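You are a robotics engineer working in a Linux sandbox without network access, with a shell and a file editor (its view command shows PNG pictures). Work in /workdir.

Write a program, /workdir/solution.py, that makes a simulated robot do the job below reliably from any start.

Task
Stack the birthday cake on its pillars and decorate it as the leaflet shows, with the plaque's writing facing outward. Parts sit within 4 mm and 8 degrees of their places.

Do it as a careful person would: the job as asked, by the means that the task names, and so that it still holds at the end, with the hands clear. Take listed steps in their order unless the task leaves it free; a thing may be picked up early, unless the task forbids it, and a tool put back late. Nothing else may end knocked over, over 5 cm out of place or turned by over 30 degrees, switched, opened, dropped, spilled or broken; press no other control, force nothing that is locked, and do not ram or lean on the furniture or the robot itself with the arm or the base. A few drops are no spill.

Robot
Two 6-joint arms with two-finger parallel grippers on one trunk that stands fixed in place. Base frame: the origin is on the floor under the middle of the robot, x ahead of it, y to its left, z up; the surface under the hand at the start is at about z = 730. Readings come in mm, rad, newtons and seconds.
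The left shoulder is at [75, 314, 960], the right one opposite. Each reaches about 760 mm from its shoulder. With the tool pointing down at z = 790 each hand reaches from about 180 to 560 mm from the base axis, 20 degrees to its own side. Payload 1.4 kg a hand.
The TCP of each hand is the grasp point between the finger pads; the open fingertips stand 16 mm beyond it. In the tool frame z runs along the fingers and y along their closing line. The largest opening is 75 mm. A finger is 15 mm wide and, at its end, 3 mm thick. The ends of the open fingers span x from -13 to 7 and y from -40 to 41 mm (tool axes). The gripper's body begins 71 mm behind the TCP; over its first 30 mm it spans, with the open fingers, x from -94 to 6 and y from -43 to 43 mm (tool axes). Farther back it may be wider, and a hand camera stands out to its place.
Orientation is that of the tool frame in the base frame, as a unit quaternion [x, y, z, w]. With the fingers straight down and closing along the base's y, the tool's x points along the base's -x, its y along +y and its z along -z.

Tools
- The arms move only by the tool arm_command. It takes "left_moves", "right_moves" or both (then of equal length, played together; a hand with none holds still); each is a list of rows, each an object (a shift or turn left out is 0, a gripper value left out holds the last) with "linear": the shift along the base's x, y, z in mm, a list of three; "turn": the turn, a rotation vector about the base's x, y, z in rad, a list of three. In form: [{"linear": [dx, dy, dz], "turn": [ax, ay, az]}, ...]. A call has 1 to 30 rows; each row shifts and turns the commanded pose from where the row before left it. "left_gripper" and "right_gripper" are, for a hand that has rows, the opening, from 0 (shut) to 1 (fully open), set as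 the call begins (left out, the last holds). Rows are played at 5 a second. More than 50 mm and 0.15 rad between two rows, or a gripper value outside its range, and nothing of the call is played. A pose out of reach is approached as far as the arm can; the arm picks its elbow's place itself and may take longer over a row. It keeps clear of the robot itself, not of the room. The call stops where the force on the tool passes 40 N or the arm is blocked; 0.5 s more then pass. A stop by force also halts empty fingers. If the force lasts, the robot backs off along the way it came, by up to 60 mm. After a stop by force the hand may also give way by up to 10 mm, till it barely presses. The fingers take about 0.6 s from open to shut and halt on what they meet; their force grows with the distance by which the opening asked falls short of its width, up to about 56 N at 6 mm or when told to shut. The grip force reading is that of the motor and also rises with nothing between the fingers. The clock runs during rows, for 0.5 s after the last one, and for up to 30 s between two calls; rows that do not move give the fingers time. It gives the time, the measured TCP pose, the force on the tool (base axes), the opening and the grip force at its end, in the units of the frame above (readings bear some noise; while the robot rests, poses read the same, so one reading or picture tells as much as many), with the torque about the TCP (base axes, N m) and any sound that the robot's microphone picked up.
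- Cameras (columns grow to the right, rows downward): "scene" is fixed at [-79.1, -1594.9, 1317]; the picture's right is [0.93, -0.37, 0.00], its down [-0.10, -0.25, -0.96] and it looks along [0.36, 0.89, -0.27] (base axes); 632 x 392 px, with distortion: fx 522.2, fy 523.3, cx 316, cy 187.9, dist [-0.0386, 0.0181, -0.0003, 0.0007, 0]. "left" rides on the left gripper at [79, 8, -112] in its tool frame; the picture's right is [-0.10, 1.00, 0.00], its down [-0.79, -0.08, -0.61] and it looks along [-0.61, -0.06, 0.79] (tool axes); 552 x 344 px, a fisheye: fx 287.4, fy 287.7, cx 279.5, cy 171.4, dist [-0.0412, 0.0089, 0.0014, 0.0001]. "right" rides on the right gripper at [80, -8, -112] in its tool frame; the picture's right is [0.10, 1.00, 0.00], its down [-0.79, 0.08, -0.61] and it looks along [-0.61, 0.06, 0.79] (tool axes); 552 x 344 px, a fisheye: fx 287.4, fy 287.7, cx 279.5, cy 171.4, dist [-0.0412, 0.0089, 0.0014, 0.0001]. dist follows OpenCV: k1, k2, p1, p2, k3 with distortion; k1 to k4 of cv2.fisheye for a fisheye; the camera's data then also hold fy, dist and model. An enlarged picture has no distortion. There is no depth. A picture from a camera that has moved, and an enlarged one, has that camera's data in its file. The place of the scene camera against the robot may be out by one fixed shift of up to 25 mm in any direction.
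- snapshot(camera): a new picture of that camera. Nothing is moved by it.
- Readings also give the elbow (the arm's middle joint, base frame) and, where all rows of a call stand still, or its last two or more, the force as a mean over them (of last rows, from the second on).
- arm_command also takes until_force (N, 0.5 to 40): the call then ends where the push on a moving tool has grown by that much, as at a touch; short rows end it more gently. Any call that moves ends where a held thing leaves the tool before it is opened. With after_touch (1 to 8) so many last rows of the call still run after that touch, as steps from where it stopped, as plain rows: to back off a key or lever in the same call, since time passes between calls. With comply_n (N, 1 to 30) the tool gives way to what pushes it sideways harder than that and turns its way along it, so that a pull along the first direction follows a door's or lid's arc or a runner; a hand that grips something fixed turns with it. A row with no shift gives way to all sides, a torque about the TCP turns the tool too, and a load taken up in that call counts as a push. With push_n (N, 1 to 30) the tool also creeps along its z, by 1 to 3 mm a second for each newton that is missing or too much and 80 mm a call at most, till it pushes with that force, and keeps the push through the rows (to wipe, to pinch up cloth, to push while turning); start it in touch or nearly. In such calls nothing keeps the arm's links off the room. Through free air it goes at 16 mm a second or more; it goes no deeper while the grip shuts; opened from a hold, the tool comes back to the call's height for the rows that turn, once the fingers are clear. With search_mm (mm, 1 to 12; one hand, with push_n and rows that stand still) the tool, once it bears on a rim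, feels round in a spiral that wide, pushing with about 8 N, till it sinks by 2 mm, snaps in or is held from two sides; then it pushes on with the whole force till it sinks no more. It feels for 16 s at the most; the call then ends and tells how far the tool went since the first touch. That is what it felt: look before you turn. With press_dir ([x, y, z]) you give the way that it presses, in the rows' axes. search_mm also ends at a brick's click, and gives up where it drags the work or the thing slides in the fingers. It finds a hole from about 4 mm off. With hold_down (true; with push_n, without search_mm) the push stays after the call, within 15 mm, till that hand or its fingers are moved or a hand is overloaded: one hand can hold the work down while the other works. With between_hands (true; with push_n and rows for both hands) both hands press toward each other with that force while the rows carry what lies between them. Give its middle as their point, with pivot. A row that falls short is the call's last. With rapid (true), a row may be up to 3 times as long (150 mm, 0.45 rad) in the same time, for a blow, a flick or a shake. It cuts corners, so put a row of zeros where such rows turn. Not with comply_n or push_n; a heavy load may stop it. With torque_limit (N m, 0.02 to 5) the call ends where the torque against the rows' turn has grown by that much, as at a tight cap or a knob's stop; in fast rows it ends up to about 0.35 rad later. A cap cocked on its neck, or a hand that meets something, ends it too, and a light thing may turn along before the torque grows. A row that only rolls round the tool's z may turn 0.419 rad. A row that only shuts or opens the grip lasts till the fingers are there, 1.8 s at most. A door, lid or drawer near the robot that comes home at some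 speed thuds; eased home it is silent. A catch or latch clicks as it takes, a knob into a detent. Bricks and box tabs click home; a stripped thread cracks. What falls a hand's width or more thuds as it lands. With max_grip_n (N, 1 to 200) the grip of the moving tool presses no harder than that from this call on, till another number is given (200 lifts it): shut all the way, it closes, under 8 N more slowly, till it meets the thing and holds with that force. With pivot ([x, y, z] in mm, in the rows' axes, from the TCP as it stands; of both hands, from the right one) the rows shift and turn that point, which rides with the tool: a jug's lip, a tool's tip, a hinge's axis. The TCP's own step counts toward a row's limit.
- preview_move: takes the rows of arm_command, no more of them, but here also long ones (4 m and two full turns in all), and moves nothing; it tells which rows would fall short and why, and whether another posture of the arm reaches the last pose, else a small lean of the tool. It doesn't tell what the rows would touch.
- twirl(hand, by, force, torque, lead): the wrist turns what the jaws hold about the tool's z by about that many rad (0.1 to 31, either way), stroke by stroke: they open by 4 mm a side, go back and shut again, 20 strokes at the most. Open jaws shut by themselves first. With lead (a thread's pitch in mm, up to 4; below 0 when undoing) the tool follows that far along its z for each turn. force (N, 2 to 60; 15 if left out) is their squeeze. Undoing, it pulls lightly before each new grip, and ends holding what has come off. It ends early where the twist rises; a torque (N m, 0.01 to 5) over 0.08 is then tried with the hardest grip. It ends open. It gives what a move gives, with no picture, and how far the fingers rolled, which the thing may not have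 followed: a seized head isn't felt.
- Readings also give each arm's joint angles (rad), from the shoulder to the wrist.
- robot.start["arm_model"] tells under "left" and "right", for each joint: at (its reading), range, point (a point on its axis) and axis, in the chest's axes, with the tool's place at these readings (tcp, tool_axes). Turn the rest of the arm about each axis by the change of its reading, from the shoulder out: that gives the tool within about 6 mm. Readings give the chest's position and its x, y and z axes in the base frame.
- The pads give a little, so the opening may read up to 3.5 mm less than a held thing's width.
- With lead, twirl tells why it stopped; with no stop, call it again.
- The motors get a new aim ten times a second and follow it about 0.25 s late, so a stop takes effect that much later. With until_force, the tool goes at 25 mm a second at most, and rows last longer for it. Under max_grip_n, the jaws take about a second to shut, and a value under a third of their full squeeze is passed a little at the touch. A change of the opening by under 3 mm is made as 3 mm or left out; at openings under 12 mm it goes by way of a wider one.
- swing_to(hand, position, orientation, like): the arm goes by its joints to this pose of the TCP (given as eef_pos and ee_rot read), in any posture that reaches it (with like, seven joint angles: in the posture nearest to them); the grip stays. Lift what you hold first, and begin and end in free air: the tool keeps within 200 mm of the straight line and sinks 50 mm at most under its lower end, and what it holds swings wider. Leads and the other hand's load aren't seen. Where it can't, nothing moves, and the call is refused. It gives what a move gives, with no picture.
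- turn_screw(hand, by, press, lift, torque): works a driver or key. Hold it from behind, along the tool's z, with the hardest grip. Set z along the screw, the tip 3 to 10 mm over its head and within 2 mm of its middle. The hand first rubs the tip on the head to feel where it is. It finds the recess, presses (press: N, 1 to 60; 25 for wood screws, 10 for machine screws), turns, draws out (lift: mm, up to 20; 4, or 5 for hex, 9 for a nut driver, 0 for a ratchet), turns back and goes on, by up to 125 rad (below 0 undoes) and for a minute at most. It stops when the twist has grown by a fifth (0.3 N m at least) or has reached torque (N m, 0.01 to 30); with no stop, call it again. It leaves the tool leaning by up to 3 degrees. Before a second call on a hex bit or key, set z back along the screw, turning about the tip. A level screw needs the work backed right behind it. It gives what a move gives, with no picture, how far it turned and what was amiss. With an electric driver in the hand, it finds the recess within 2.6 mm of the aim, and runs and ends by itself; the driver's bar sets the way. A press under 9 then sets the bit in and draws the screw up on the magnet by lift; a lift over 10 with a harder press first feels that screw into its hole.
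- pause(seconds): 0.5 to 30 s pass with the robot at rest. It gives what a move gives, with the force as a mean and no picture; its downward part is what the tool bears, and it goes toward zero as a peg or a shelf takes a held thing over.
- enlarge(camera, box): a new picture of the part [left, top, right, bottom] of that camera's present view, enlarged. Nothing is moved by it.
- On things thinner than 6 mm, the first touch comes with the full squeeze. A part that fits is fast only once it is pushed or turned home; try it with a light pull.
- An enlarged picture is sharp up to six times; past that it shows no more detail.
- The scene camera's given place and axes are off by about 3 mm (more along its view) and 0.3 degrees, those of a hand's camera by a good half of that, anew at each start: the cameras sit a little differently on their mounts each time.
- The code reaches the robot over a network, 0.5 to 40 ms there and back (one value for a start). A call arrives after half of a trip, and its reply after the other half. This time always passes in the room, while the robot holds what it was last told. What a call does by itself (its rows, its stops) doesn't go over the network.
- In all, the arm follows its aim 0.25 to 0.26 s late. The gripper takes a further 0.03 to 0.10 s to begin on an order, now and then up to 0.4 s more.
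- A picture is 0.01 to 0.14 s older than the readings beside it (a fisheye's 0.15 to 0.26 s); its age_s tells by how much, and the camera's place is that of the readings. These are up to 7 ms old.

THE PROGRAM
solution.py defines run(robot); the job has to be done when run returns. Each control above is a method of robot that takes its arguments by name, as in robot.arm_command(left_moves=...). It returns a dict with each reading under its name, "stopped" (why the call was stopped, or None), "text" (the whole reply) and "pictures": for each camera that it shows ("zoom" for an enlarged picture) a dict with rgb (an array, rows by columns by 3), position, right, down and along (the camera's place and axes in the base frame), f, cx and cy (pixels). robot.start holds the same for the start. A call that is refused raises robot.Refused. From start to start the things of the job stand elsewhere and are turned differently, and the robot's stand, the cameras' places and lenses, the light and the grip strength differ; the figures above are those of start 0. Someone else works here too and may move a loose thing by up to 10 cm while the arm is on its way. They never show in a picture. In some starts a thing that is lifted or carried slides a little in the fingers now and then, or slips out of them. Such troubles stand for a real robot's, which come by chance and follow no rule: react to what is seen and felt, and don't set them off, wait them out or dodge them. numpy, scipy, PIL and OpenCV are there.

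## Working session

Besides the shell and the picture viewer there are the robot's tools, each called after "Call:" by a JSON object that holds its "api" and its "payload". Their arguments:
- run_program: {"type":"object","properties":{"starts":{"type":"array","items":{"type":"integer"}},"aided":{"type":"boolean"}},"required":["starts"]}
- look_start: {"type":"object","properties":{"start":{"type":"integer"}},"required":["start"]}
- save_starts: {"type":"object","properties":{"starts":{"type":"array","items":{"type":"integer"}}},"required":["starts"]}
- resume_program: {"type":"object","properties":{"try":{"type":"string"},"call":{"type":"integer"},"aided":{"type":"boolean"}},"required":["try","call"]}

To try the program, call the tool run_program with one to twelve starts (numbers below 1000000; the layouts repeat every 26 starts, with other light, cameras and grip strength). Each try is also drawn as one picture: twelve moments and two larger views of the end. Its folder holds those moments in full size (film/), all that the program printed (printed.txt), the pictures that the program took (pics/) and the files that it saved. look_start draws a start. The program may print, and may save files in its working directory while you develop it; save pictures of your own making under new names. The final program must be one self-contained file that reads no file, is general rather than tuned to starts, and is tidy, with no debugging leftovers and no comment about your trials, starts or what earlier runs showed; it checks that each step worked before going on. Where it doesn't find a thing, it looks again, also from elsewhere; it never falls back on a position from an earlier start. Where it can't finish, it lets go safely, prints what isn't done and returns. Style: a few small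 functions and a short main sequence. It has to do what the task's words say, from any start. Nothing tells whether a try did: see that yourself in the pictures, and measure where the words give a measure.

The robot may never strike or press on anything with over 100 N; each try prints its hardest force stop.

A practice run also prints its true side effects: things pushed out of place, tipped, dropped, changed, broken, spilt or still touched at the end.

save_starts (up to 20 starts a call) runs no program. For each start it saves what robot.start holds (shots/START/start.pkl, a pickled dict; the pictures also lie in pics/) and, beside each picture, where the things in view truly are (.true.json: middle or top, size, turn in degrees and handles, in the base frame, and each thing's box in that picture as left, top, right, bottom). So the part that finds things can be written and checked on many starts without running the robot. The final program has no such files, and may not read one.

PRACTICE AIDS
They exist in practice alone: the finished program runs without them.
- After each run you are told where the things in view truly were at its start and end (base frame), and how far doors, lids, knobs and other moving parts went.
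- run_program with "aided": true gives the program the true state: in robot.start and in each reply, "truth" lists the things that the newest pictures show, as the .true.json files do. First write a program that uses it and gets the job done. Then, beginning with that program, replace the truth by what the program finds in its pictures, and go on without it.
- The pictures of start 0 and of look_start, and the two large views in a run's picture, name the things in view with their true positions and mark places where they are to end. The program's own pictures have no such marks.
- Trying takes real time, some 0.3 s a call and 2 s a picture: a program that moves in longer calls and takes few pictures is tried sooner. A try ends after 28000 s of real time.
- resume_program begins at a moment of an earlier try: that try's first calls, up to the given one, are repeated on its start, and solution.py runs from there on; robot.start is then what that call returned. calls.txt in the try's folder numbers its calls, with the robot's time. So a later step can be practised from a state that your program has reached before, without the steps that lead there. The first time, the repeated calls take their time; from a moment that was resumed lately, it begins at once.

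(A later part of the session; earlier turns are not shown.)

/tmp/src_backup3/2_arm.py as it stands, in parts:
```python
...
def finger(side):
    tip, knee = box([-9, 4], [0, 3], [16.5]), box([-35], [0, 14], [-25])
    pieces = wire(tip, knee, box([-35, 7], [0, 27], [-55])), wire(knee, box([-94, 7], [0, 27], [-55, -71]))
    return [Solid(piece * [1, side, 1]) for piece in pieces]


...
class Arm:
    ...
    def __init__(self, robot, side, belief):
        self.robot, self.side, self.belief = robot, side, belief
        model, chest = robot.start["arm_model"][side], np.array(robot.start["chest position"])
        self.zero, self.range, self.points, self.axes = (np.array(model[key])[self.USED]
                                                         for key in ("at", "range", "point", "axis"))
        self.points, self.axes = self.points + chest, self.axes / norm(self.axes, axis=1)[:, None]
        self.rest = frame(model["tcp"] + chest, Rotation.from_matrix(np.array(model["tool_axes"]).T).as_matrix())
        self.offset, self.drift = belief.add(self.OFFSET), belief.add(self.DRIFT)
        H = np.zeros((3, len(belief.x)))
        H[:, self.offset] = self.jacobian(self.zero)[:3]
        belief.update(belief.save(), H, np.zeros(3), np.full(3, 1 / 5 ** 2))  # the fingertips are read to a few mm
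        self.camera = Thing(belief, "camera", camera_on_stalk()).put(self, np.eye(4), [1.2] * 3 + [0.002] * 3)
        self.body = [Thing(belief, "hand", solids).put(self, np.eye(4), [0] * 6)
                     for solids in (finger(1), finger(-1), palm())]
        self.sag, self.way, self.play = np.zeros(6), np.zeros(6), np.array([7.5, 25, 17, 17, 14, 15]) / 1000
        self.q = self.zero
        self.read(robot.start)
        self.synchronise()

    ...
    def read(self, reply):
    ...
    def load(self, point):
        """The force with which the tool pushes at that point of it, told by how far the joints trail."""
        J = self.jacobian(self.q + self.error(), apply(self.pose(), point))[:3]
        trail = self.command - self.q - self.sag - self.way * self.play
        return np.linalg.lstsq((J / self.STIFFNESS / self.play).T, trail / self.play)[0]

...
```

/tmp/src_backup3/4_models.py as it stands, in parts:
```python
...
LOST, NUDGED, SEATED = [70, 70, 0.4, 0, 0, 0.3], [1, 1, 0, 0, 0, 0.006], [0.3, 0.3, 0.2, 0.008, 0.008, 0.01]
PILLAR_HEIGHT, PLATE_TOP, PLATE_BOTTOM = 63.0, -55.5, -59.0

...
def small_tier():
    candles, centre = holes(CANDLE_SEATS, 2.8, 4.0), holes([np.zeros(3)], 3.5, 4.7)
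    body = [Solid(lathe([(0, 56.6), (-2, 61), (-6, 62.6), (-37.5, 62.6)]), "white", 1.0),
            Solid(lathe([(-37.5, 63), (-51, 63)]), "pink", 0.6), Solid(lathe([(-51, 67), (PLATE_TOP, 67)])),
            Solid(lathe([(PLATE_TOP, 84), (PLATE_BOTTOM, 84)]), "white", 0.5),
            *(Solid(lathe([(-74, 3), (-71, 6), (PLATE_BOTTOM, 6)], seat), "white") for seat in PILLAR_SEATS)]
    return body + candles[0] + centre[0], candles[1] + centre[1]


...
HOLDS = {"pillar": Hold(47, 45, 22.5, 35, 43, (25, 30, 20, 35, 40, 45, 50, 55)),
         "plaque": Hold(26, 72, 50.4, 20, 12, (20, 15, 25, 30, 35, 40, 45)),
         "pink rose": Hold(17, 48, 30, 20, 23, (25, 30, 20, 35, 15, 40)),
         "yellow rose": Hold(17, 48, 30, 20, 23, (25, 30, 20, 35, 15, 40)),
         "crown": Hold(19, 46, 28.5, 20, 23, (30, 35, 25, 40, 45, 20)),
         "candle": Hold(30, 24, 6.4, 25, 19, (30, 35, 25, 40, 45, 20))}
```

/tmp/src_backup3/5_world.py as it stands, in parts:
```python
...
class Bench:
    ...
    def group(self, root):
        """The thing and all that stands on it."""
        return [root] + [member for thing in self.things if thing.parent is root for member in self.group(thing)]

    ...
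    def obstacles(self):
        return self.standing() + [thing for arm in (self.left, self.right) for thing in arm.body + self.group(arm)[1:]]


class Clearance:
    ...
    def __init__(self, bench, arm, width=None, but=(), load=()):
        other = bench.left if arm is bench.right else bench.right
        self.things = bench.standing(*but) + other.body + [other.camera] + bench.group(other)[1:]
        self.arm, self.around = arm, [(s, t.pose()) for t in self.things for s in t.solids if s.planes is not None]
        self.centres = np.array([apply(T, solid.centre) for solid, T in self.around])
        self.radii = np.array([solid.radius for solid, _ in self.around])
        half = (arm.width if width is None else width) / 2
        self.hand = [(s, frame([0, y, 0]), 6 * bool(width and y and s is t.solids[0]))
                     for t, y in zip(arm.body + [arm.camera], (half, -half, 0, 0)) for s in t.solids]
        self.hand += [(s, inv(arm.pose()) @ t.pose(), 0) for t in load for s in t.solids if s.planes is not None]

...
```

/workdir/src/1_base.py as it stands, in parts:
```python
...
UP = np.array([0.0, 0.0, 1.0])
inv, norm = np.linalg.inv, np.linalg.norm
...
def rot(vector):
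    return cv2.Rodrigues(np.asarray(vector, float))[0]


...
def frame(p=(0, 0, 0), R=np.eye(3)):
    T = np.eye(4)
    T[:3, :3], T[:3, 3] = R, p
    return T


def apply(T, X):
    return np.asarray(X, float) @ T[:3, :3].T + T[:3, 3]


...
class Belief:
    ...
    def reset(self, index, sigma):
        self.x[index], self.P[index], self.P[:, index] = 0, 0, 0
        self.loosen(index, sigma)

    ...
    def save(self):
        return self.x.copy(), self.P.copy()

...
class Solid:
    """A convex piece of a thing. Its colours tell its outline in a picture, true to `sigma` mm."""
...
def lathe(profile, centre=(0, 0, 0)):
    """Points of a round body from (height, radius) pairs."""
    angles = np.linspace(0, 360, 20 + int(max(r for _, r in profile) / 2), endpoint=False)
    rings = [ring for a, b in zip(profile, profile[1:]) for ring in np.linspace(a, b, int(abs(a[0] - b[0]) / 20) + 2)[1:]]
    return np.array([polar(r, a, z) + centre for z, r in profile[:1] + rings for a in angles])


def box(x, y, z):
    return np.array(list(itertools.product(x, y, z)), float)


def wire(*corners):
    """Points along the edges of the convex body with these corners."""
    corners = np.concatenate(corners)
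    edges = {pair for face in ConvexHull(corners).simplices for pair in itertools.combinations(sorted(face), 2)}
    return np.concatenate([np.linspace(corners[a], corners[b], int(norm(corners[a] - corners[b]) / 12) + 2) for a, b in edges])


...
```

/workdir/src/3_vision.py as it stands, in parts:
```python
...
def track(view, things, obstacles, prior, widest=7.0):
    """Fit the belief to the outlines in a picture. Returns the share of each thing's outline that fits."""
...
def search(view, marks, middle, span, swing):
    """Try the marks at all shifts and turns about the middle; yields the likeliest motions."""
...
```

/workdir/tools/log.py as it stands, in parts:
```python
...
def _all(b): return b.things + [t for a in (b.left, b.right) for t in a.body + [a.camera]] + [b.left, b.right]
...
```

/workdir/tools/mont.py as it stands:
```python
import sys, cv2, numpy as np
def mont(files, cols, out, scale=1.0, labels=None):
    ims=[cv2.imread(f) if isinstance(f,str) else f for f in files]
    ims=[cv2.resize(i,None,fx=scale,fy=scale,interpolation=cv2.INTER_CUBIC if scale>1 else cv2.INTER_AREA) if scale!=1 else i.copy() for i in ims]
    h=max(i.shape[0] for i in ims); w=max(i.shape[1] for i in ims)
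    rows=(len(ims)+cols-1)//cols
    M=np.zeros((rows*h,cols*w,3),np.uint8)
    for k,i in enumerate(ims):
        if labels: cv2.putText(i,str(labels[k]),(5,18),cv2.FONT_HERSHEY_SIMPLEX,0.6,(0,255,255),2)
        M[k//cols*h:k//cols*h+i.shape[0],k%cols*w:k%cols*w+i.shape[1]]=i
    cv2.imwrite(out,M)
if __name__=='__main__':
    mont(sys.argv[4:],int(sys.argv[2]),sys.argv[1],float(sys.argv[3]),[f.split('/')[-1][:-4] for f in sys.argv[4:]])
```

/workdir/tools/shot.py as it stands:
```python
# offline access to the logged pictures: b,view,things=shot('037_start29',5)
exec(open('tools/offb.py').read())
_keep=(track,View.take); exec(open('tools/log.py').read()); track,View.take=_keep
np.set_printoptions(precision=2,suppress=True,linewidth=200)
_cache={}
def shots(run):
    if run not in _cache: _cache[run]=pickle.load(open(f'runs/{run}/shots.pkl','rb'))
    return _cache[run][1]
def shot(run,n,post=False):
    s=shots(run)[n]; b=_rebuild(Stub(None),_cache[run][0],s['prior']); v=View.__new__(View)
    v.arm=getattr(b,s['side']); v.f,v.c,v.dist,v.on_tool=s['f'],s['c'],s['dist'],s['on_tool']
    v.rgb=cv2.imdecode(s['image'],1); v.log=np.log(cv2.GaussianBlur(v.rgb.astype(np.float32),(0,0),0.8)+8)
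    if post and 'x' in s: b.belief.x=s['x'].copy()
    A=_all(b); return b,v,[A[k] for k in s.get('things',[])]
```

View /tmp/m.png

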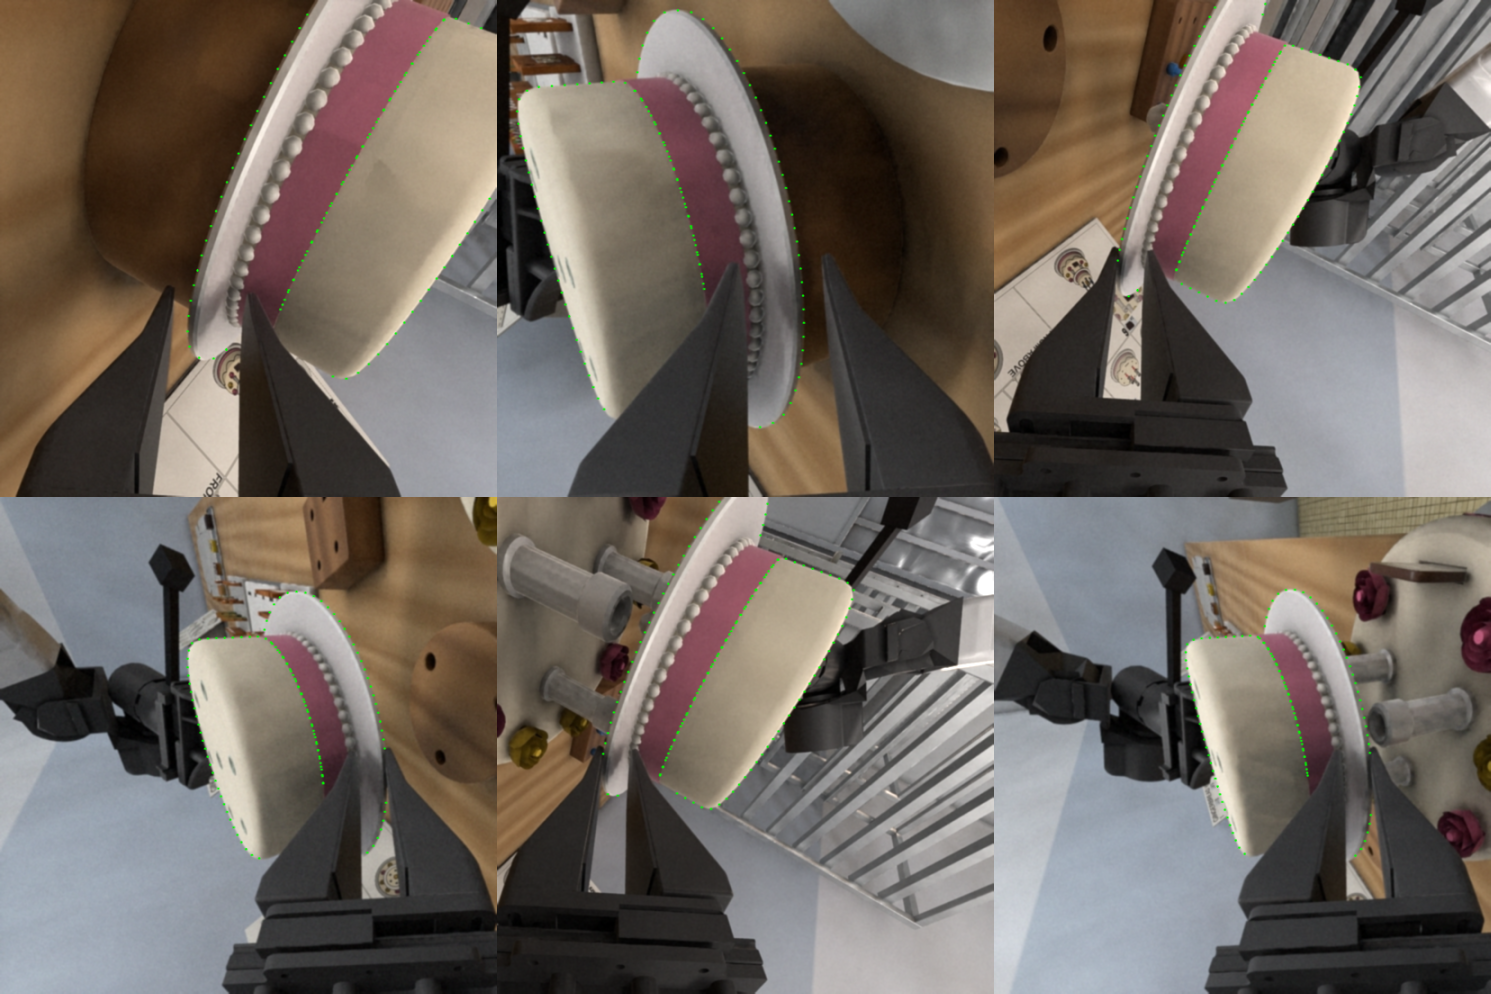

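```bash
cd /workdir
sed -n 66,89p runs/043_start76/printed.txt | cut -c1-200; sed -n 63,69p runs/043_start70/printed.txt | cut -c1-200;  sed -n 73,79p runs/043_start72/printed.txt | cut -c1-200
```

```text
[79]   hover [ 0.7 -0.6] 8.9 0.88 0.57 -> [ 0.7 -0.6] 8.9
   in [ 0.2  0.4 -6.6][ -0.3   1.5 -20.6]   down [-2.1 -0.6 -2.9]   pushed [-1.8  2.1 -5.2] [-0.4  0.7 -3. ]
[80]  left 0.98 [-0.  -0.  -1.4] [ 0.3 -0.5 -0. ]
  choose yellow rose [   3.7   35.   -12.2 -103.1]
[81][82][83]  grasp err [ 1.  -0.8  0.6] width 30.0
[84][85]   hover [ 2.7 -0.5] 8.5 0.82 0.7 -> [0.5 0.5] 7.0
[86]   hover [-0.6  0.3] 5.1 0.8 0.69 -> [ 0.3 -0.9] 4.4
   in [-1.9  1.  -2.4][  0.8   2.4 -16.5]   down [-1.1  0.  -4.5]   pushed [ 0.1  3.2 -3.8] [-0.3  0.2 -4. ]
[87]  left 0.96 [-0.1 -0.2 -0.7] [ 1.1 -1.1  0. ]
  choose yellow rose [  3.1  25.    4.9 -60.9]
[88][89][90]  grasp err [ 0.1 -0.3  1.2] width 29.6
[91][92]   hover [ 2.4 -1.2] 5.8 0.9 0.74 -> [ 1.1 -0.2] 10.4
[93]   hover [ 0.6 -2.4] 11.3 0.93 0.6 -> [0.  0.3] 10.0
[94]   hover [-0.5 -0.3] 9.5 0.88 0.59 -> [ 0.9 -0.7] 11.7
[95]   hover [ 1. -1.] 11.6 0.98 0.71 -> [0.2 1. ] 12.6
   in [ 0.7 -0.5 -3.3][ -1.4  -0.6 -15.8]   down [0.2 0.7 2.8]   pushed [-2.3 -0.5 -2.7] [ 0.1  0.4 -4.2]
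[96]  left 0.98 [ 0.   0.1 -1.2] [-0.5 -0.1  0. ]
  choose yellow rose [  5.3  35.  -18.1 -61.4]
[97][98][99]  grasp err [ 0.9 -0.5  1.8] width 30.0
[100][101]   hover [ 0.2 -0.3] 10.7 0.73 0.65 -> [ 0.5 -0.1] 6.7
[102]   hover [ 0.4 -1.7] 7.0 0.81 0.59 -> [ 0.8 -0.2] 7.7
   in [ 1.7 -1.4  0.9][ 2.2 -3.1 -8.1]   down [ 8.1 -9.2 11.3]   pushed [ 6.3 -9.9  8.9] [ 0.1  0.6 -6.3]
[103]  left 0.1 [ 0.3  0.3 -0.5] [-3.   2.4  0. ]
MARK s_roses 978.7
[74][75][76]  grasp err [ 0.4 -0.1  0.3] width 29.6
[77][78]   hover [-1.9 -1. ] 9.4 0.89 0.49 -> [-0.1  1.4] 10.6
[79]   hover [0.8 2.2] 9.9 0.88 0.49 -> [0.2 0.4] 9.3
   in [ 1.6 -0.4  4.8][-0.4  1.4 -4.2] shaken [-1.   1.6 -4.3][80]   hover [2.  1.7] 14.2 0.98 0.51 -> [1.  0.8] 5.9
[81]   hover [ 0.1 -0.5] 6.2 0.94 0.62 -> [ 0.9 -0.2] 7.1
   in [-0.1 -0.2 -3.7][ -0.8  -2.  -13.7]   down [ 0.2  0.1 -2.9]   pushed [-1.4 -1.9 -3.7] [-0.1  0.5 -3.9]
[82]  left 1.0 [-0.  -0.1 -1.2] [ 0.8 -0.2  0. ]
  choose yellow rose [   4.    25.   -12.5 -112.1]
[86][87][88]  grasp err [0.3 0.2 0.1] width 30.0
[89][90]   hover [ 0.5 -1.1] 10.1 0.63 0.5 -> [-0.9 -0.4] 9.5
   in [-1.  -1.   0.2][ 0.4 -0.2 -4.7] shaken [-0.4 -1.1 -5.4][91]   hover [-1.4 -2.7] 10.3 0.64 0.58 -> [-0.3 -0.7] 9.6
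   in [-0.5 -1.   0.2][  1.9   1.3 -16. ]   down [-0.5 -0.3 -1.1]   pushed [0.4 1.5 0.4] [ 0.  -0.3 -5.4]
[92]  left 1.0 [-0.  -0.1 -0.4] [ 0.9 -0.7  0. ]
  choose yellow rose [  5.   20.   10.7 -41.9]
```

```bash
cd /workdir/runs; python3 ../tools/mont.py /tmp/m.png 3 0.8 043_start76/ov_{100,101,102,103}.jpg 043_start70/ov_079.jpg 043_start72/ov_090.jpg; cat > /tmp/stat.py <<'E'
import re,glob,sys,numpy as np
np.set_printoptions(precision=1,suppress=True,linewidth=200)
rows={}
for f in sorted(sum((glob.glob(f'/workdir/runs/{r}_start*/printed.txt') for r in sys.argv[1:]),[])):
    name=None
    for l in open(f):
        m=re.search(r'choose (\w+( rose)?)',l)
        if m: name=m[1].split()[-1]
        m=re.search(r' in (\[.*?\])(\[.*?\]).*down (\[.*?\]) +pushed (\[.*?\]) (\[.*?\])',l)
        if m: rows.setdefault(name,[]).append(np.concatenate([np.array(g[1:-1].split(),float) for g in m.groups()]))
        m=re.search(r'left (\S+) (\[.*?\])',l)
        if m and 'slot' not in l: rows.setdefault(name+' fit',[]).append([float(m[1]),float(m[2][1:-1].split()[2])])
for k,v in rows.items():
    v=np.array(v); print(k,len(v)); 
    for q in (0,10,50,90,100): print('   ',q,np.percentile(v,q,axis=0))
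E
python3 /tmp/stat.py 043
```

```text
pillar 24
    0 [ -2.4  -0.9  -5.1  -7.3  -3.9 -27.   -3.5  -1.9  -5.   -2.9  -2.4  -8.   -1.7  -1.2  -5.4]
    10 [ -1.4  -0.6  -3.7  -5.7  -3.2 -24.7  -3.   -1.4  -4.5  -2.3  -1.9  -5.1  -0.6  -0.3  -4.9]
    50 [ -0.6  -0.1  -1.7  -2.5  -2.4 -18.7  -1.9  -0.6  -1.9  -1.5  -1.2  -2.5  -0.2  -0.1  -4.5]
    90 [  0.1   0.6   1.6  -1.5  -1.3 -14.9  -1.    0.3  -0.   -0.7  -0.3  -1.1   0.1   0.1  -3.4]
    100 [  0.6   1.2   2.1  -0.8  -0.6 -11.6  -0.4   0.6   2.8  -0.5   0.   -1.    0.3   0.1  -2.1]
pillar fit 64
    0 [ 0.3 -1.6]
    10 [ 0.4 -1.3]
    50 [ 0.5 -0.7]
    90 [ 0.6 -0.3]
    100 [0.7 2.6]
rose 64
    0 [ -2.   -1.4  -8.8  -3.5  -3.1 -21.7  -4.3  -9.2  -4.5  -4.5  -9.9  -6.5  -0.6  -0.7  -6.3]
    10 [ -1.4  -0.2  -3.6  -2.3  -0.2 -19.6  -2.6  -0.5  -2.9  -2.8  -0.3  -3.8  -0.4  -0.3  -5.2]
    50 [ -0.5   0.5  -1.8  -1.1   1.1 -13.8  -1.2   0.9  -1.7  -1.6   1.6  -1.8   0.    0.1  -4.5]
    90 [  0.2   1.1   0.6   0.7   2.4 -10.5   0.2   2.5   0.6   0.2   2.9  -0.2   0.2   0.7  -3.1]
    100 [ 1.7  2.3  1.5  2.2  3.4 -8.1  8.1  3.9 11.3  6.3  3.6  8.9  0.7  1.2 -1.8]
rose fit 64
    0 [ 0.1 -2.7]
    10 [ 1.  -1.7]
    50 [ 1.  -0.9]
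    90 [ 1.  -0.5]
    100 [ 1.  -0.3]
plaque 8
    0 [ -1.3  -1.2  -3.4  -1.6  -1.5 -11.3  -1.2  -1.3  -4.3  -1.7  -1.4  -2.   -0.5  -0.5  -5.8]
    10 [ -1.3  -0.8  -3.   -1.6  -1.3 -11.1  -0.9  -0.9  -2.7  -1.6  -1.2  -1.8  -0.3  -0.3  -5.5]
    50 [-0.7 -0.3 -2.2  0.4 -0.6 -9.9 -0.2 -0.7  0.1 -0.1 -0.5 -0.8 -0.1 -0.1 -4.8]
    90 [ 0.6 -0.  -1.4  1.5 -0.2 -9.1  0.4  0.5  1.7  1.   0.4  0.2  0.2  0.2 -3.7]
    100 [ 1.1  0.1 -1.   1.6 -0.1 -9.   0.6  0.7  2.1  1.3  1.4  0.3  0.2  0.2 -2.6]
plaque fit 8
    0 [ 0.4 -1.4]
    10 [ 0.6 -1.1]
    50 [ 0.8 -0.5]
    90 [ 0.9 -0.1]
    100 [0.9 0.1]
crown 4
    0 [ -0.9  -0.8  -4.5  -3.    0.3 -16.2  -2.9   0.1  -1.3  -2.4   0.8  -8.6  -0.3   0.2  -4.4]
    10 [ -0.8  -0.5  -4.1  -2.8   0.5 -15.9  -2.5   0.1  -1.3  -2.2   0.9  -7.1  -0.3   0.3  -4.2]
    50 [ -0.4   0.4  -3.   -1.8   1.1 -15.2  -1.3   0.8  -0.9  -1.5   1.4  -3.5  -0.2   0.5  -3.6]
    90 [  0.3   0.8  -2.4  -0.8   1.3 -13.2  -0.5   2.1  -0.1  -0.6   1.8  -2.4  -0.1   0.6  -3.1]
    100 [  0.5   0.8  -2.3  -0.6   1.4 -12.5  -0.4   2.4   0.1  -0.3   1.8  -1.9  -0.1   0.7  -2.9]
crown fit 4
    0 [0.6 0.2]
    10 [0.6 0.2]
    50 [0.6 0.3]
    90 [0.7 0.5]
    100 [0.7 0.5]
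candle 24
    0 [ -1.5  -1.8 -10.6  -2.1  -3.  -14.8  -1.6  -1.4  -2.7  -2.7  -3.3  -7.4  -0.9  -0.9  -8. ]
    10 [ -1.1  -0.9  -6.7  -1.7  -1.  -14.2  -1.1  -0.8  -1.7  -1.8  -0.6  -6.8  -0.5  -0.1  -5.2]
    50 [ -0.2   0.1  -2.7  -0.2   0.3 -12.4  -0.3   0.2   0.6  -1.3   0.8  -2.2  -0.1   0.3  -4. ]
    90 [ 0.8  1.   0.6  0.5  1.6 -9.7  1.3  1.4  2.5 -0.5  2.2 -0.6  0.4  0.9 -2.8]
    100 [ 2.   1.2  1.2  0.6  1.9 -8.8  2.2  2.2  3.6  0.1  2.7  2.   1.   1.  -2.1]
candle fit 24
    0 [0.6 1. ]
    10 [0.7 1.3]
    50 [0.7 1.7]
    90 [0.8 2.3]
    100 [0.8 2.5]
```

View /tmp/m.png

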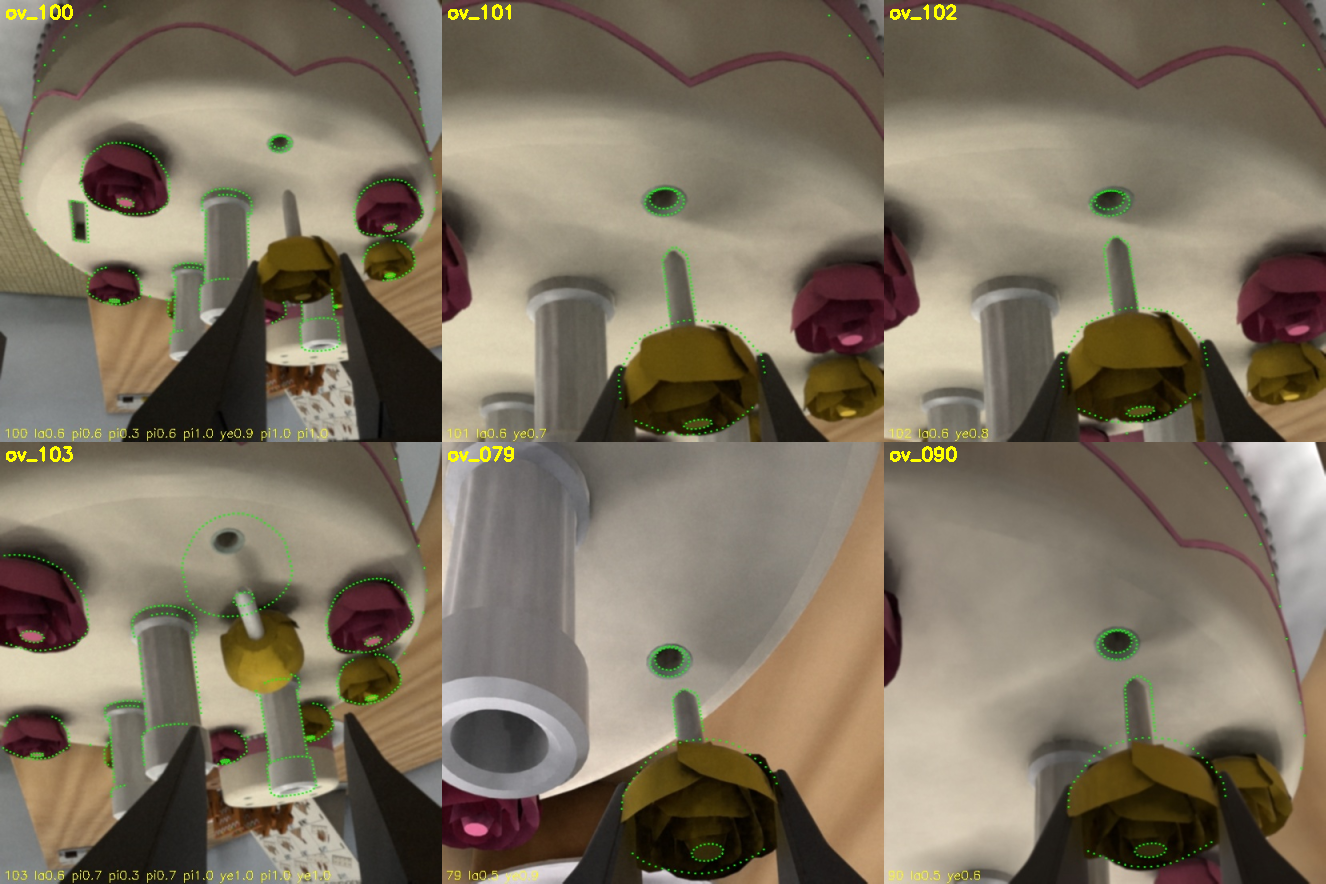

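```bash
cd /workdir; cat > /tmp/slip.py <<'E'
exec(open('tools/shot.py').read())
import sys
for run in sorted(d.split('/')[-1] for r in sys.argv[1:] for d in glob.glob(f'runs/{r}_start*')):
    S=shots(run); b=shot(run,0)[0]; A=_all(b); last={}
    for n,s in enumerate(S):
        for k,(p,base) in enumerate(s['prior']['things'][:len(b.things)]):
            if p is not None and p>=len(A)-2 and k in s.get('things',[]) and 'x' in s and k in s['fits']:
                t=A[k]; x=s['x'][t.index]; L=base@frame(x[:3],rot(x[3:])); h=HOLDS[t.name].height
                last[k]=(n,t.name,apply(L,UP*h)-apply(base,UP*h),np.degrees(base[:3,:3]@x[3:]),s['fits'][k])
    M=np.array([np.r_[v[2],v[3]] for v in last.values()])
    print(run,'mean',M.mean(0).round(1),'sd',M.std(0).round(1),[(v[0],v[1],v[2].round(1),v[3].round(0)) for v in last.values() if norm(v[2])>3.5 or norm(v[3])>7])
    del _cache[run]
E
python3 /tmp/slip.py 043; ls runs/043_start55 | grep -v ov_; tail -5 runs/043_start55/calls.txt; grep -il "slip\|moved\|someone" runs/043_start*/*.txt runs/043_start*/*.json 2>/dev/null
```

```text
043_start55 mean [-1.1  0.3  0.2  0.4  1.4 -0.2] sd [0.7 0.3 0.4 0.8 1.4 0.6] []
043_start57 mean [-1.   0.3  0.1  0.6  1.2 -0.3] sd [0.4 0.5 0.7 1.  1.  0.6] []
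043_start60 mean [-0.7 -0.2  0.2 -0.7  1.3  0.5] sd [0.4 0.4 0.5 0.8 1.3 0.5] []
043_start63 mean [-1.7 -0.1 -0.1 -0.2  1.6  0.1] sd [0.9 0.4 0.6 1.  1.5 0.6] []
043_start65 mean [-1.2 -0.3 -0.1 -0.4  0.4  0.1] sd [0.7 0.5 0.6 0.6 1.6 0.5] []
043_start70 mean [-1.3  0.4 -0.1  1.7  1.  -0.8] sd [0.8 1.3 0.9 2.3 1.7 1.1] [(59, 'pink rose', array([-1.7,  2.5,  1.8]), array([ 5.,  3., -3.]))]
043_start72 mean [-1.6  0.3  0.   1.   1.4 -0.5] sd [0.9 0.3 0.6 1.2 1.8 0.7] []
043_start76 mean [-1.5  0.1 -0.2  0.1  0.9 -0. ] sd [1.2 0.2 0.6 0.8 1.8 0.6] [(169, 'candle', array([-4.1,  0.2,  0.4]), array([-0.,  4.,  0.])), (176, 'candle', array([-4. ,  0.2, -0.3]), array([-0.,  4.,  0.]))]
calls.txt
film
film.png
marks.pkl
pics
printed.txt
shots.pkl
solution.py
873 1717.4 s enlarge
874 1719.9 s arm_command
875 1723.3 s arm_command
876 1729.7 s arm_command
877 1730.7 s pause
```

```bash
cd /workdir; sed -n 25,37p runs/043_start76/printed.txt | cut -c1-200;  sed -n 25,45p runs/043_start55/printed.txt | cut -c1-200; cd runs; python3 ../tools/mont.py /tmp/m.png 3 0.7 043_start76/ov_{044,048,049,050}.jpg 043_start57/ov_111.jpg 043_start70/ov_059.jpg
```

```text
  choose pillar [  8.4  40.  -21.9  13.1]
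[31][32][33]  grasp err [ 0.5 -0.1  1.8] width 23.4
[34][35]   hover [-2.6  1.2] 6.5 0.46 0.82 -> [0.1 0.2] 8.7
[36]   hover [ 0.4 -2.1] 8.5 0.42 0.8 -> [ 0.1 -0.1] 8.7
   in [-1.  -0.  -4.6][ -5.5  -3.2 -21.9]   down [-1.3 -0.9 -0.3]   pushed [-1.5 -1.4 -2. ] [-0.1  0.  -4.7]
[37]  left 0.5 [-0.  -0.  -1.1] [ 0.2 -1.2 -0. ]
  choose pillar [ 9.2 40.  18.6 18.6]
[38][39][40]  grasp err [-0.1  0.2  2.1] width 23.4
[41]   drag [-165.  -40.    0.] [-66.2 -19.1  -0. ] [-8.6 -2.1  1.6] [460. -48.   2.] True [464.3 -47.9] 4
[42]   drag [-105.  -25.    0.] [-73.9 -22.3  -0. ] [-8.9 -1.9  0.8] [390. -66.  -2.] True [393.4 -66.5] 0
[43]   drag [-35.  -5.   0.] [-41.5  -9.   -0. ] [-9.1 -1.4  0.3] [352. -73.  -2.] True [353.1 -74. ] -1
[44]  left 0.55 [ 0.1 -0.1 -0.5] [ 0.3 -1.5 -0. ]
  TRUE [('large', [360.0, -76.0, 775.0], -2.0), ('small', [513.0, -284.0, 807.0], -5.0)]
  choose pillar [ 10.1  30.  -23.2  45.2]
[31][32][33]  grasp err [-0.3 -0.2  0.8] width 23.2
[34][35]   hover [ 0.6 -1.4] 11.7 0.4 0.82 -> [0.1 0.2] 9.3
[36]   hover [-0.5  0.7] 9.1 0.39 0.81 -> [ 0.  -0.5] 9.7
   in [-0.9 -0.5 -0.5][ -1.9  -1.6 -20.9]   down [-2.3 -0.6  2.1]   pushed [-2.4 -0.9 -2. ] [ 0.1  0.  -4.7]
[37]  left 0.47 [ 0.   0.1 -0.7] [-1.5 -1.3 -0. ]
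  choose pillar [10.2 30.  22.8 22.8]
[38][39][40]  grasp err [0.7 0.  2. ] width 22.0
[41]   drag [-125.   -5.    0.] [-61.1  -1.8   0. ] [-8.3 -0.7  0.4] [416. -35.   5.] True [420.1 -35.5] 6
[42]   drag [-70.   0.   0.] [-70.2   1.    0. ] [-8.3 -0.5 -0.1] [350. -37.   8.] True [352.1 -36.6] 9
[43]  left 0.49 [ 0.  -0.  -0.3] [-1.4 -1.  -0. ]
  choose pillar [11.9 25.  42.3 42.3]
[44][45][46]  grasp err [0.7 0.9 1.4] width 23.2
[47]   drag [-15.  25.   0.] [-13.4  18.2   0. ] [-3.1  7.1 -2.5] [344. -21.   4.] True [343.8 -22.9] 7
[48]  left 0.49 [ 0.1 -0.  -0.6] [-0.8 -0.9 -0. ]
  choose pillar [11.8 25.  50.5 50.5]
[49][50][51]  grasp err [-0.2 -0.1 -0. ] width 22.4
[52]   drag [15. 10.  0.] [5.4 2.3 0. ] [ 7.   5.  -2.9] [349. -21.   5.] True [346.8 -23.5] 6
[53]   drag [10. 10.  0.] [1.2 2.6 0. ] [ 6.6  6.5 -3.1] [348. -21.   5.] True [347.3 -21.6] 5
[54]  left 0.53 [-0.  -0.  -0.4] [-0.1 -1.4  0. ]
  TRUE [('large', [337.0, -27.0, 775.0], 5.0), ('small', [564.0, -293.0, 807.0], -4.0)]
```

View /tmp/m.png

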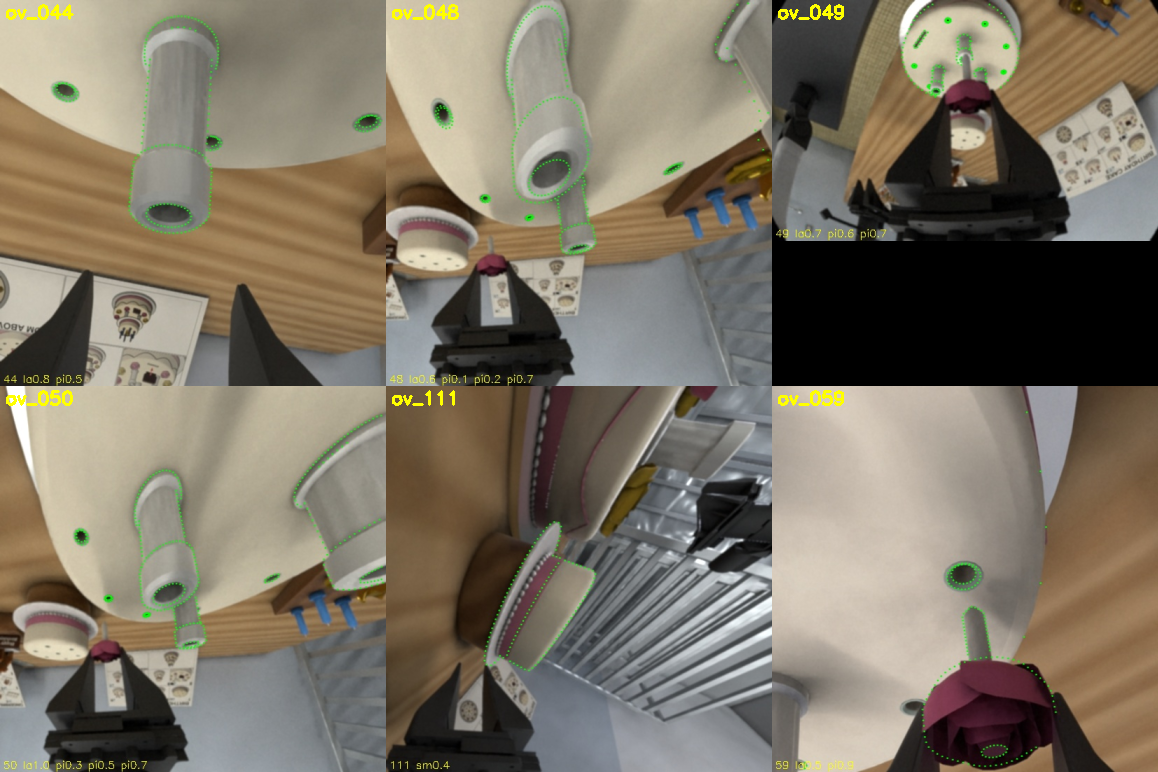

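```bash
cd /workdir; cat > /tmp/ed.py <<'E'
def sub(f,a,b):
    s=open(f).read(); assert s.count(a)==1,(f,a,s.count(a)); open(f,'w').write(s.replace(a,b))
E
python3 - <<'E'
exec(open('/tmp/ed.py').read())
f='src/2_arm.py'
sub(f,'''    tip, knee = box([-9, 4], [0, 3], [16.5]), box([-35], [0, 14], [-25])
    pieces = wire(tip, knee, box([-35, 7], [0, 27], [-55])), wire(knee, box([-94, 7], [0, 27], [-55, -71]))
    return [Solid(piece * [1, side, 1]) for piece in pieces]
''','''    """A finger's tip, whose outline tells where the camera sits on the hand, its middle and its root."""
    tip, neck, knee = box([-4, 6.85], [0, 2.4], [14.6]), box([-19, 6.9], [0, 5.35], [-2]), box([-38], [0, 14], [-25])
    pieces = wire(tip, neck), wire(neck, knee, box([-38, 7], [0, 28], [-55])), wire(knee, box([-94, 7], [0, 28], [-55, -71]))
    return [Solid(piece * [1, side, 1], colours, 0.2) for piece, colours in zip(pieces, ("dark", "", ""))]
''')
sub(f,"[1.2] * 3 + [0.002] * 3)","[2] * 3 + [0.003] * 3)")
f='src/5_world.py'
sub(f,"6 * bool(width and y and s is t.solids[0])","6 * bool(width and y and s in t.solids[:2])")
f='src/4_models.py'
sub(f,'''    body = [Solid(lathe([(0, 56.6), (-2, 61), (-6, 62.6), (-37.5, 62.6)]), "white", 1.0),
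            Solid(lathe([(-37.5, 63), (-51, 63)]), "pink", 0.6), Solid(lathe([(-51, 67), (PLATE_TOP, 67)])),
            Solid(lathe([(PLATE_TOP, 84), (PLATE_BOTTOM, 84)]), "white", 0.5),
''','''    body = [Solid(lathe([(0, 56.8), (-2, 61.3), (-6.5, 63.1), (-35.1, 63.1)]), "white light", 0.6),
            Solid(lathe([(-35.1, 63.2)]), "cream"), Solid(lathe([(-38, 62), (-51, 62)])), Solid(lathe([(-51, 67), (PLATE_TOP, 67)])),
            Solid(lathe([(PLATE_TOP, 84), (PLATE_BOTTOM, 84)]), "white", 0.4),
''')
sub(f,"63.0, -55.5, -59.0","63.0, -55.5, -58.6")
E
cat > /tmp/a3.py <<'E'
exec(open('tools/shot.py').read())
p,C=pickle.load(open('/tmp/fingfit.pkl','rb'))
# finger calibration from single pictures
for st in (55,60,63,76):
    run=f'043_start{st}'; out=[]
    for n,s in enumerate(shots(run)):
        if n%9 and n>6: continue
        b,v,th=shot(run,n,True); a=v.arm
        if len(b.group(a))>1: continue
        b.belief.reset(a.camera.index,[2]*3+[0.003]*3)
        f=track(v,a.body[:2],b.obstacles(),b.belief.save())
        e=b.belief.x[a.camera.index]-C[st,a.side]; eye=v.on_tool[:3,3]
        if f: out.append(f"{n}{a.side[0]}{a.width:.0f} {np.round(list(f.values()),1)}{(e[:3]+np.cross(e[3:],[0,0,10])).round(1)}")
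    print(st,' | '.join(out)); del _cache[run]
E
python3 /tmp/a3.py
```

```text
55 0l75 [0.7 0.8][ 0.   0.3 -0.4] | 1l75 [1.  0.9][-0.1  0.5 -0.2] | 2l75 [0.9][-1.   0.8  0.7] | 3r75 [1. 1.][-0.1  0.2  0.3] | 4r75 [1. 1.][0.1 0.4 0.3] | 5r75 [1.  0.9][ 0.3  0.  -0.5] | 6r45 [1.  0.8][-0.5 -0.1  1. ] | 18r45 [1. 1.][-0.3  0.2  0.2] | 27r45 [1.  0.9][-0.6  0.  -0. ] | 45r45 [1. 1.][-0.5  0.1  0.3] | 54r45 [1.  0.6][-0.7  0.2  0.8] | 63l48 [1.  0.9][-0.1 -0.2 -0.3] | 81l48 [0.9 1. ][-0.  -0.1 -0.5] | 90l48 [0.8 1. ][-0.3 -0.2 -0.3] | 108l48 [0.7 1. ][-0.6  0.6  0. ] | 117r45 [0.9 1. ][-0.9  0.3  0.4] | 135l13 [0.2][3.2 2.1 1.5] | 144r13 [1.][-0.4  0.1  1.5] | 153l46 [1. 1.][-0.5 -0.1 -0.2] | 171l24 [1.  0.9][-1.7  0.4  1.5] | 180l24 [1. 1.][-0.7 -0.3  1.1] | 198l24 [1. 1.][-1.2  0.1  1.2]
60 0l75 [0.8 0.9][-0.   0.5  0.3] | 1l75 [0.9 0.9][-0.2  0.1  0.5] | 2l75 [0.9][-1.8  0.7  2.8] | 3r75 [1. 1.][-0.3  0.4  0.7] | 4r75 [1. 1.][0.1 0.5 0.5] | 5r75 [1.  0.4][ 0.3  0.5 -0. ] | 6r45 [1.  0.8][0.2 0.1 0.1] | 18r45 [1. 1.][-0.6  0.   0.4] | 27r45 [1.  0.9][-0.5 -0.4 -0. ] | 45l48 [0.2 0.9][-1.4 -0.7  2.3] | 63l48 [1. 1.][-1.1  0.2  0.4] | 72l48 [0.9 1. ][-0.6 -0.   0.5] | 90l48 [1.][-0.8 -0.1  0.1] | 99r72 [1. 1.][ 0.3 -0.4 -0.9] | 108r45 [0.7 1. ][-0.4 -0.2  0. ] | 117r24 [0.9 0.9][ 0.  -0.3  0.6] | 126r13 [0.9][-1.   0.   2.2]
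63 0l75 [0.9 0.9][-0.   0.5 -0.2] | 1l75 [0.9 0.9][0.2 0.5 0. ] | 2l75 [0.9][ 1.1  0.4 -0.8] | 3r75 [1. 1.][0.4 0.1 0.8] | 4r75 [1. 1.][0.2 0.2 0.6] | 5r75 [1.  0.4][-0.2  0.2  0.9] | 6r45 [1.  0.7][-0.5 -0.   1.4] | 18r45 [1. 1.][ 0.3 -0.1 -0.1] | 27r45 [1. 1.][ 0.3 -0.1 -0.1] | 45l48 [0.9 0.7][-0.1 -0.1 -0.7] | 54l48 [0.5 0.9][ 0.1 -0.1  0. ] | 81l48 [0.4 1. ][0.1 0.2 0.6] | 99l48 [0.9 1. ][ 1.1  0.3 -1.3] | 108r44 [1. 1.][-0.1 -0.1  0.1] | 117r24 [1. 1.][-1.3  0.6  2.1] | 126r13 [0.7][-1.6  0.4  4.1] | 135l14 [0.4][ 0.2 -0.9 -1.2] | 144r13 [0.9][-1.6  0.5  3.5] | 162l24 [1.  0.9][0.1 0.1 0.3] | 171l24 [1. 1.][-0.7 -0.2  0.7] | 198l24 [1.  0.9][0.3 0.3 0.2]
76 0l75 [1.  0.9][-0.4  0.2 -0. ] | 1l75 [1.  0.9][0.2 0.8 0.4] | 2l75 [1.][ 1.2  0.2 -2. ] | 3r75 [1. 1.][-0.1  0.3  0.5] | 4r75 [1. 1.][-0.1 -0.   0.8] | 5r75 [1.  0.6][-0.2  0.1  0.7] | 6r45 [1.  0.9][-0.6 -0.4  0.7] | 18r45 [1. 1.][-0.1 -0.1  0.2] | 27r45 [0.9 1. ][-0.5 -0.2  0.2] | 45l48 [1. 1.][ 0.1 -0.2  0.4] | 54l48 [0.5 1. ][ 0.1  0.  -0.3] | 72l48 [1.  0.8][ 0.7  0.8 -0.2] | 81l48 [0.9 1. ][ 0.1 -0.2  0.7] | 90l48 [0.6 0.9][ 0.1 -0.1 -0.9] | 99l48 [0.6 1. ][ 0.6  0.1 -1.1] | 117r70 [1.][-0.6 -0.1  0.6] | 126l24 [0.1 0.5][ 2.6  0.1 -2.5] | 144l13 [0.7][ 1.3 -1.1 -2.3] | 171l25 [1.][-0.4 -0.2  0.5] | 180l24 [1. 1.][-0.8 -0.1  1.3] | 198l25 [1.  0.9][ 0.3  0.5 -0.4]
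```

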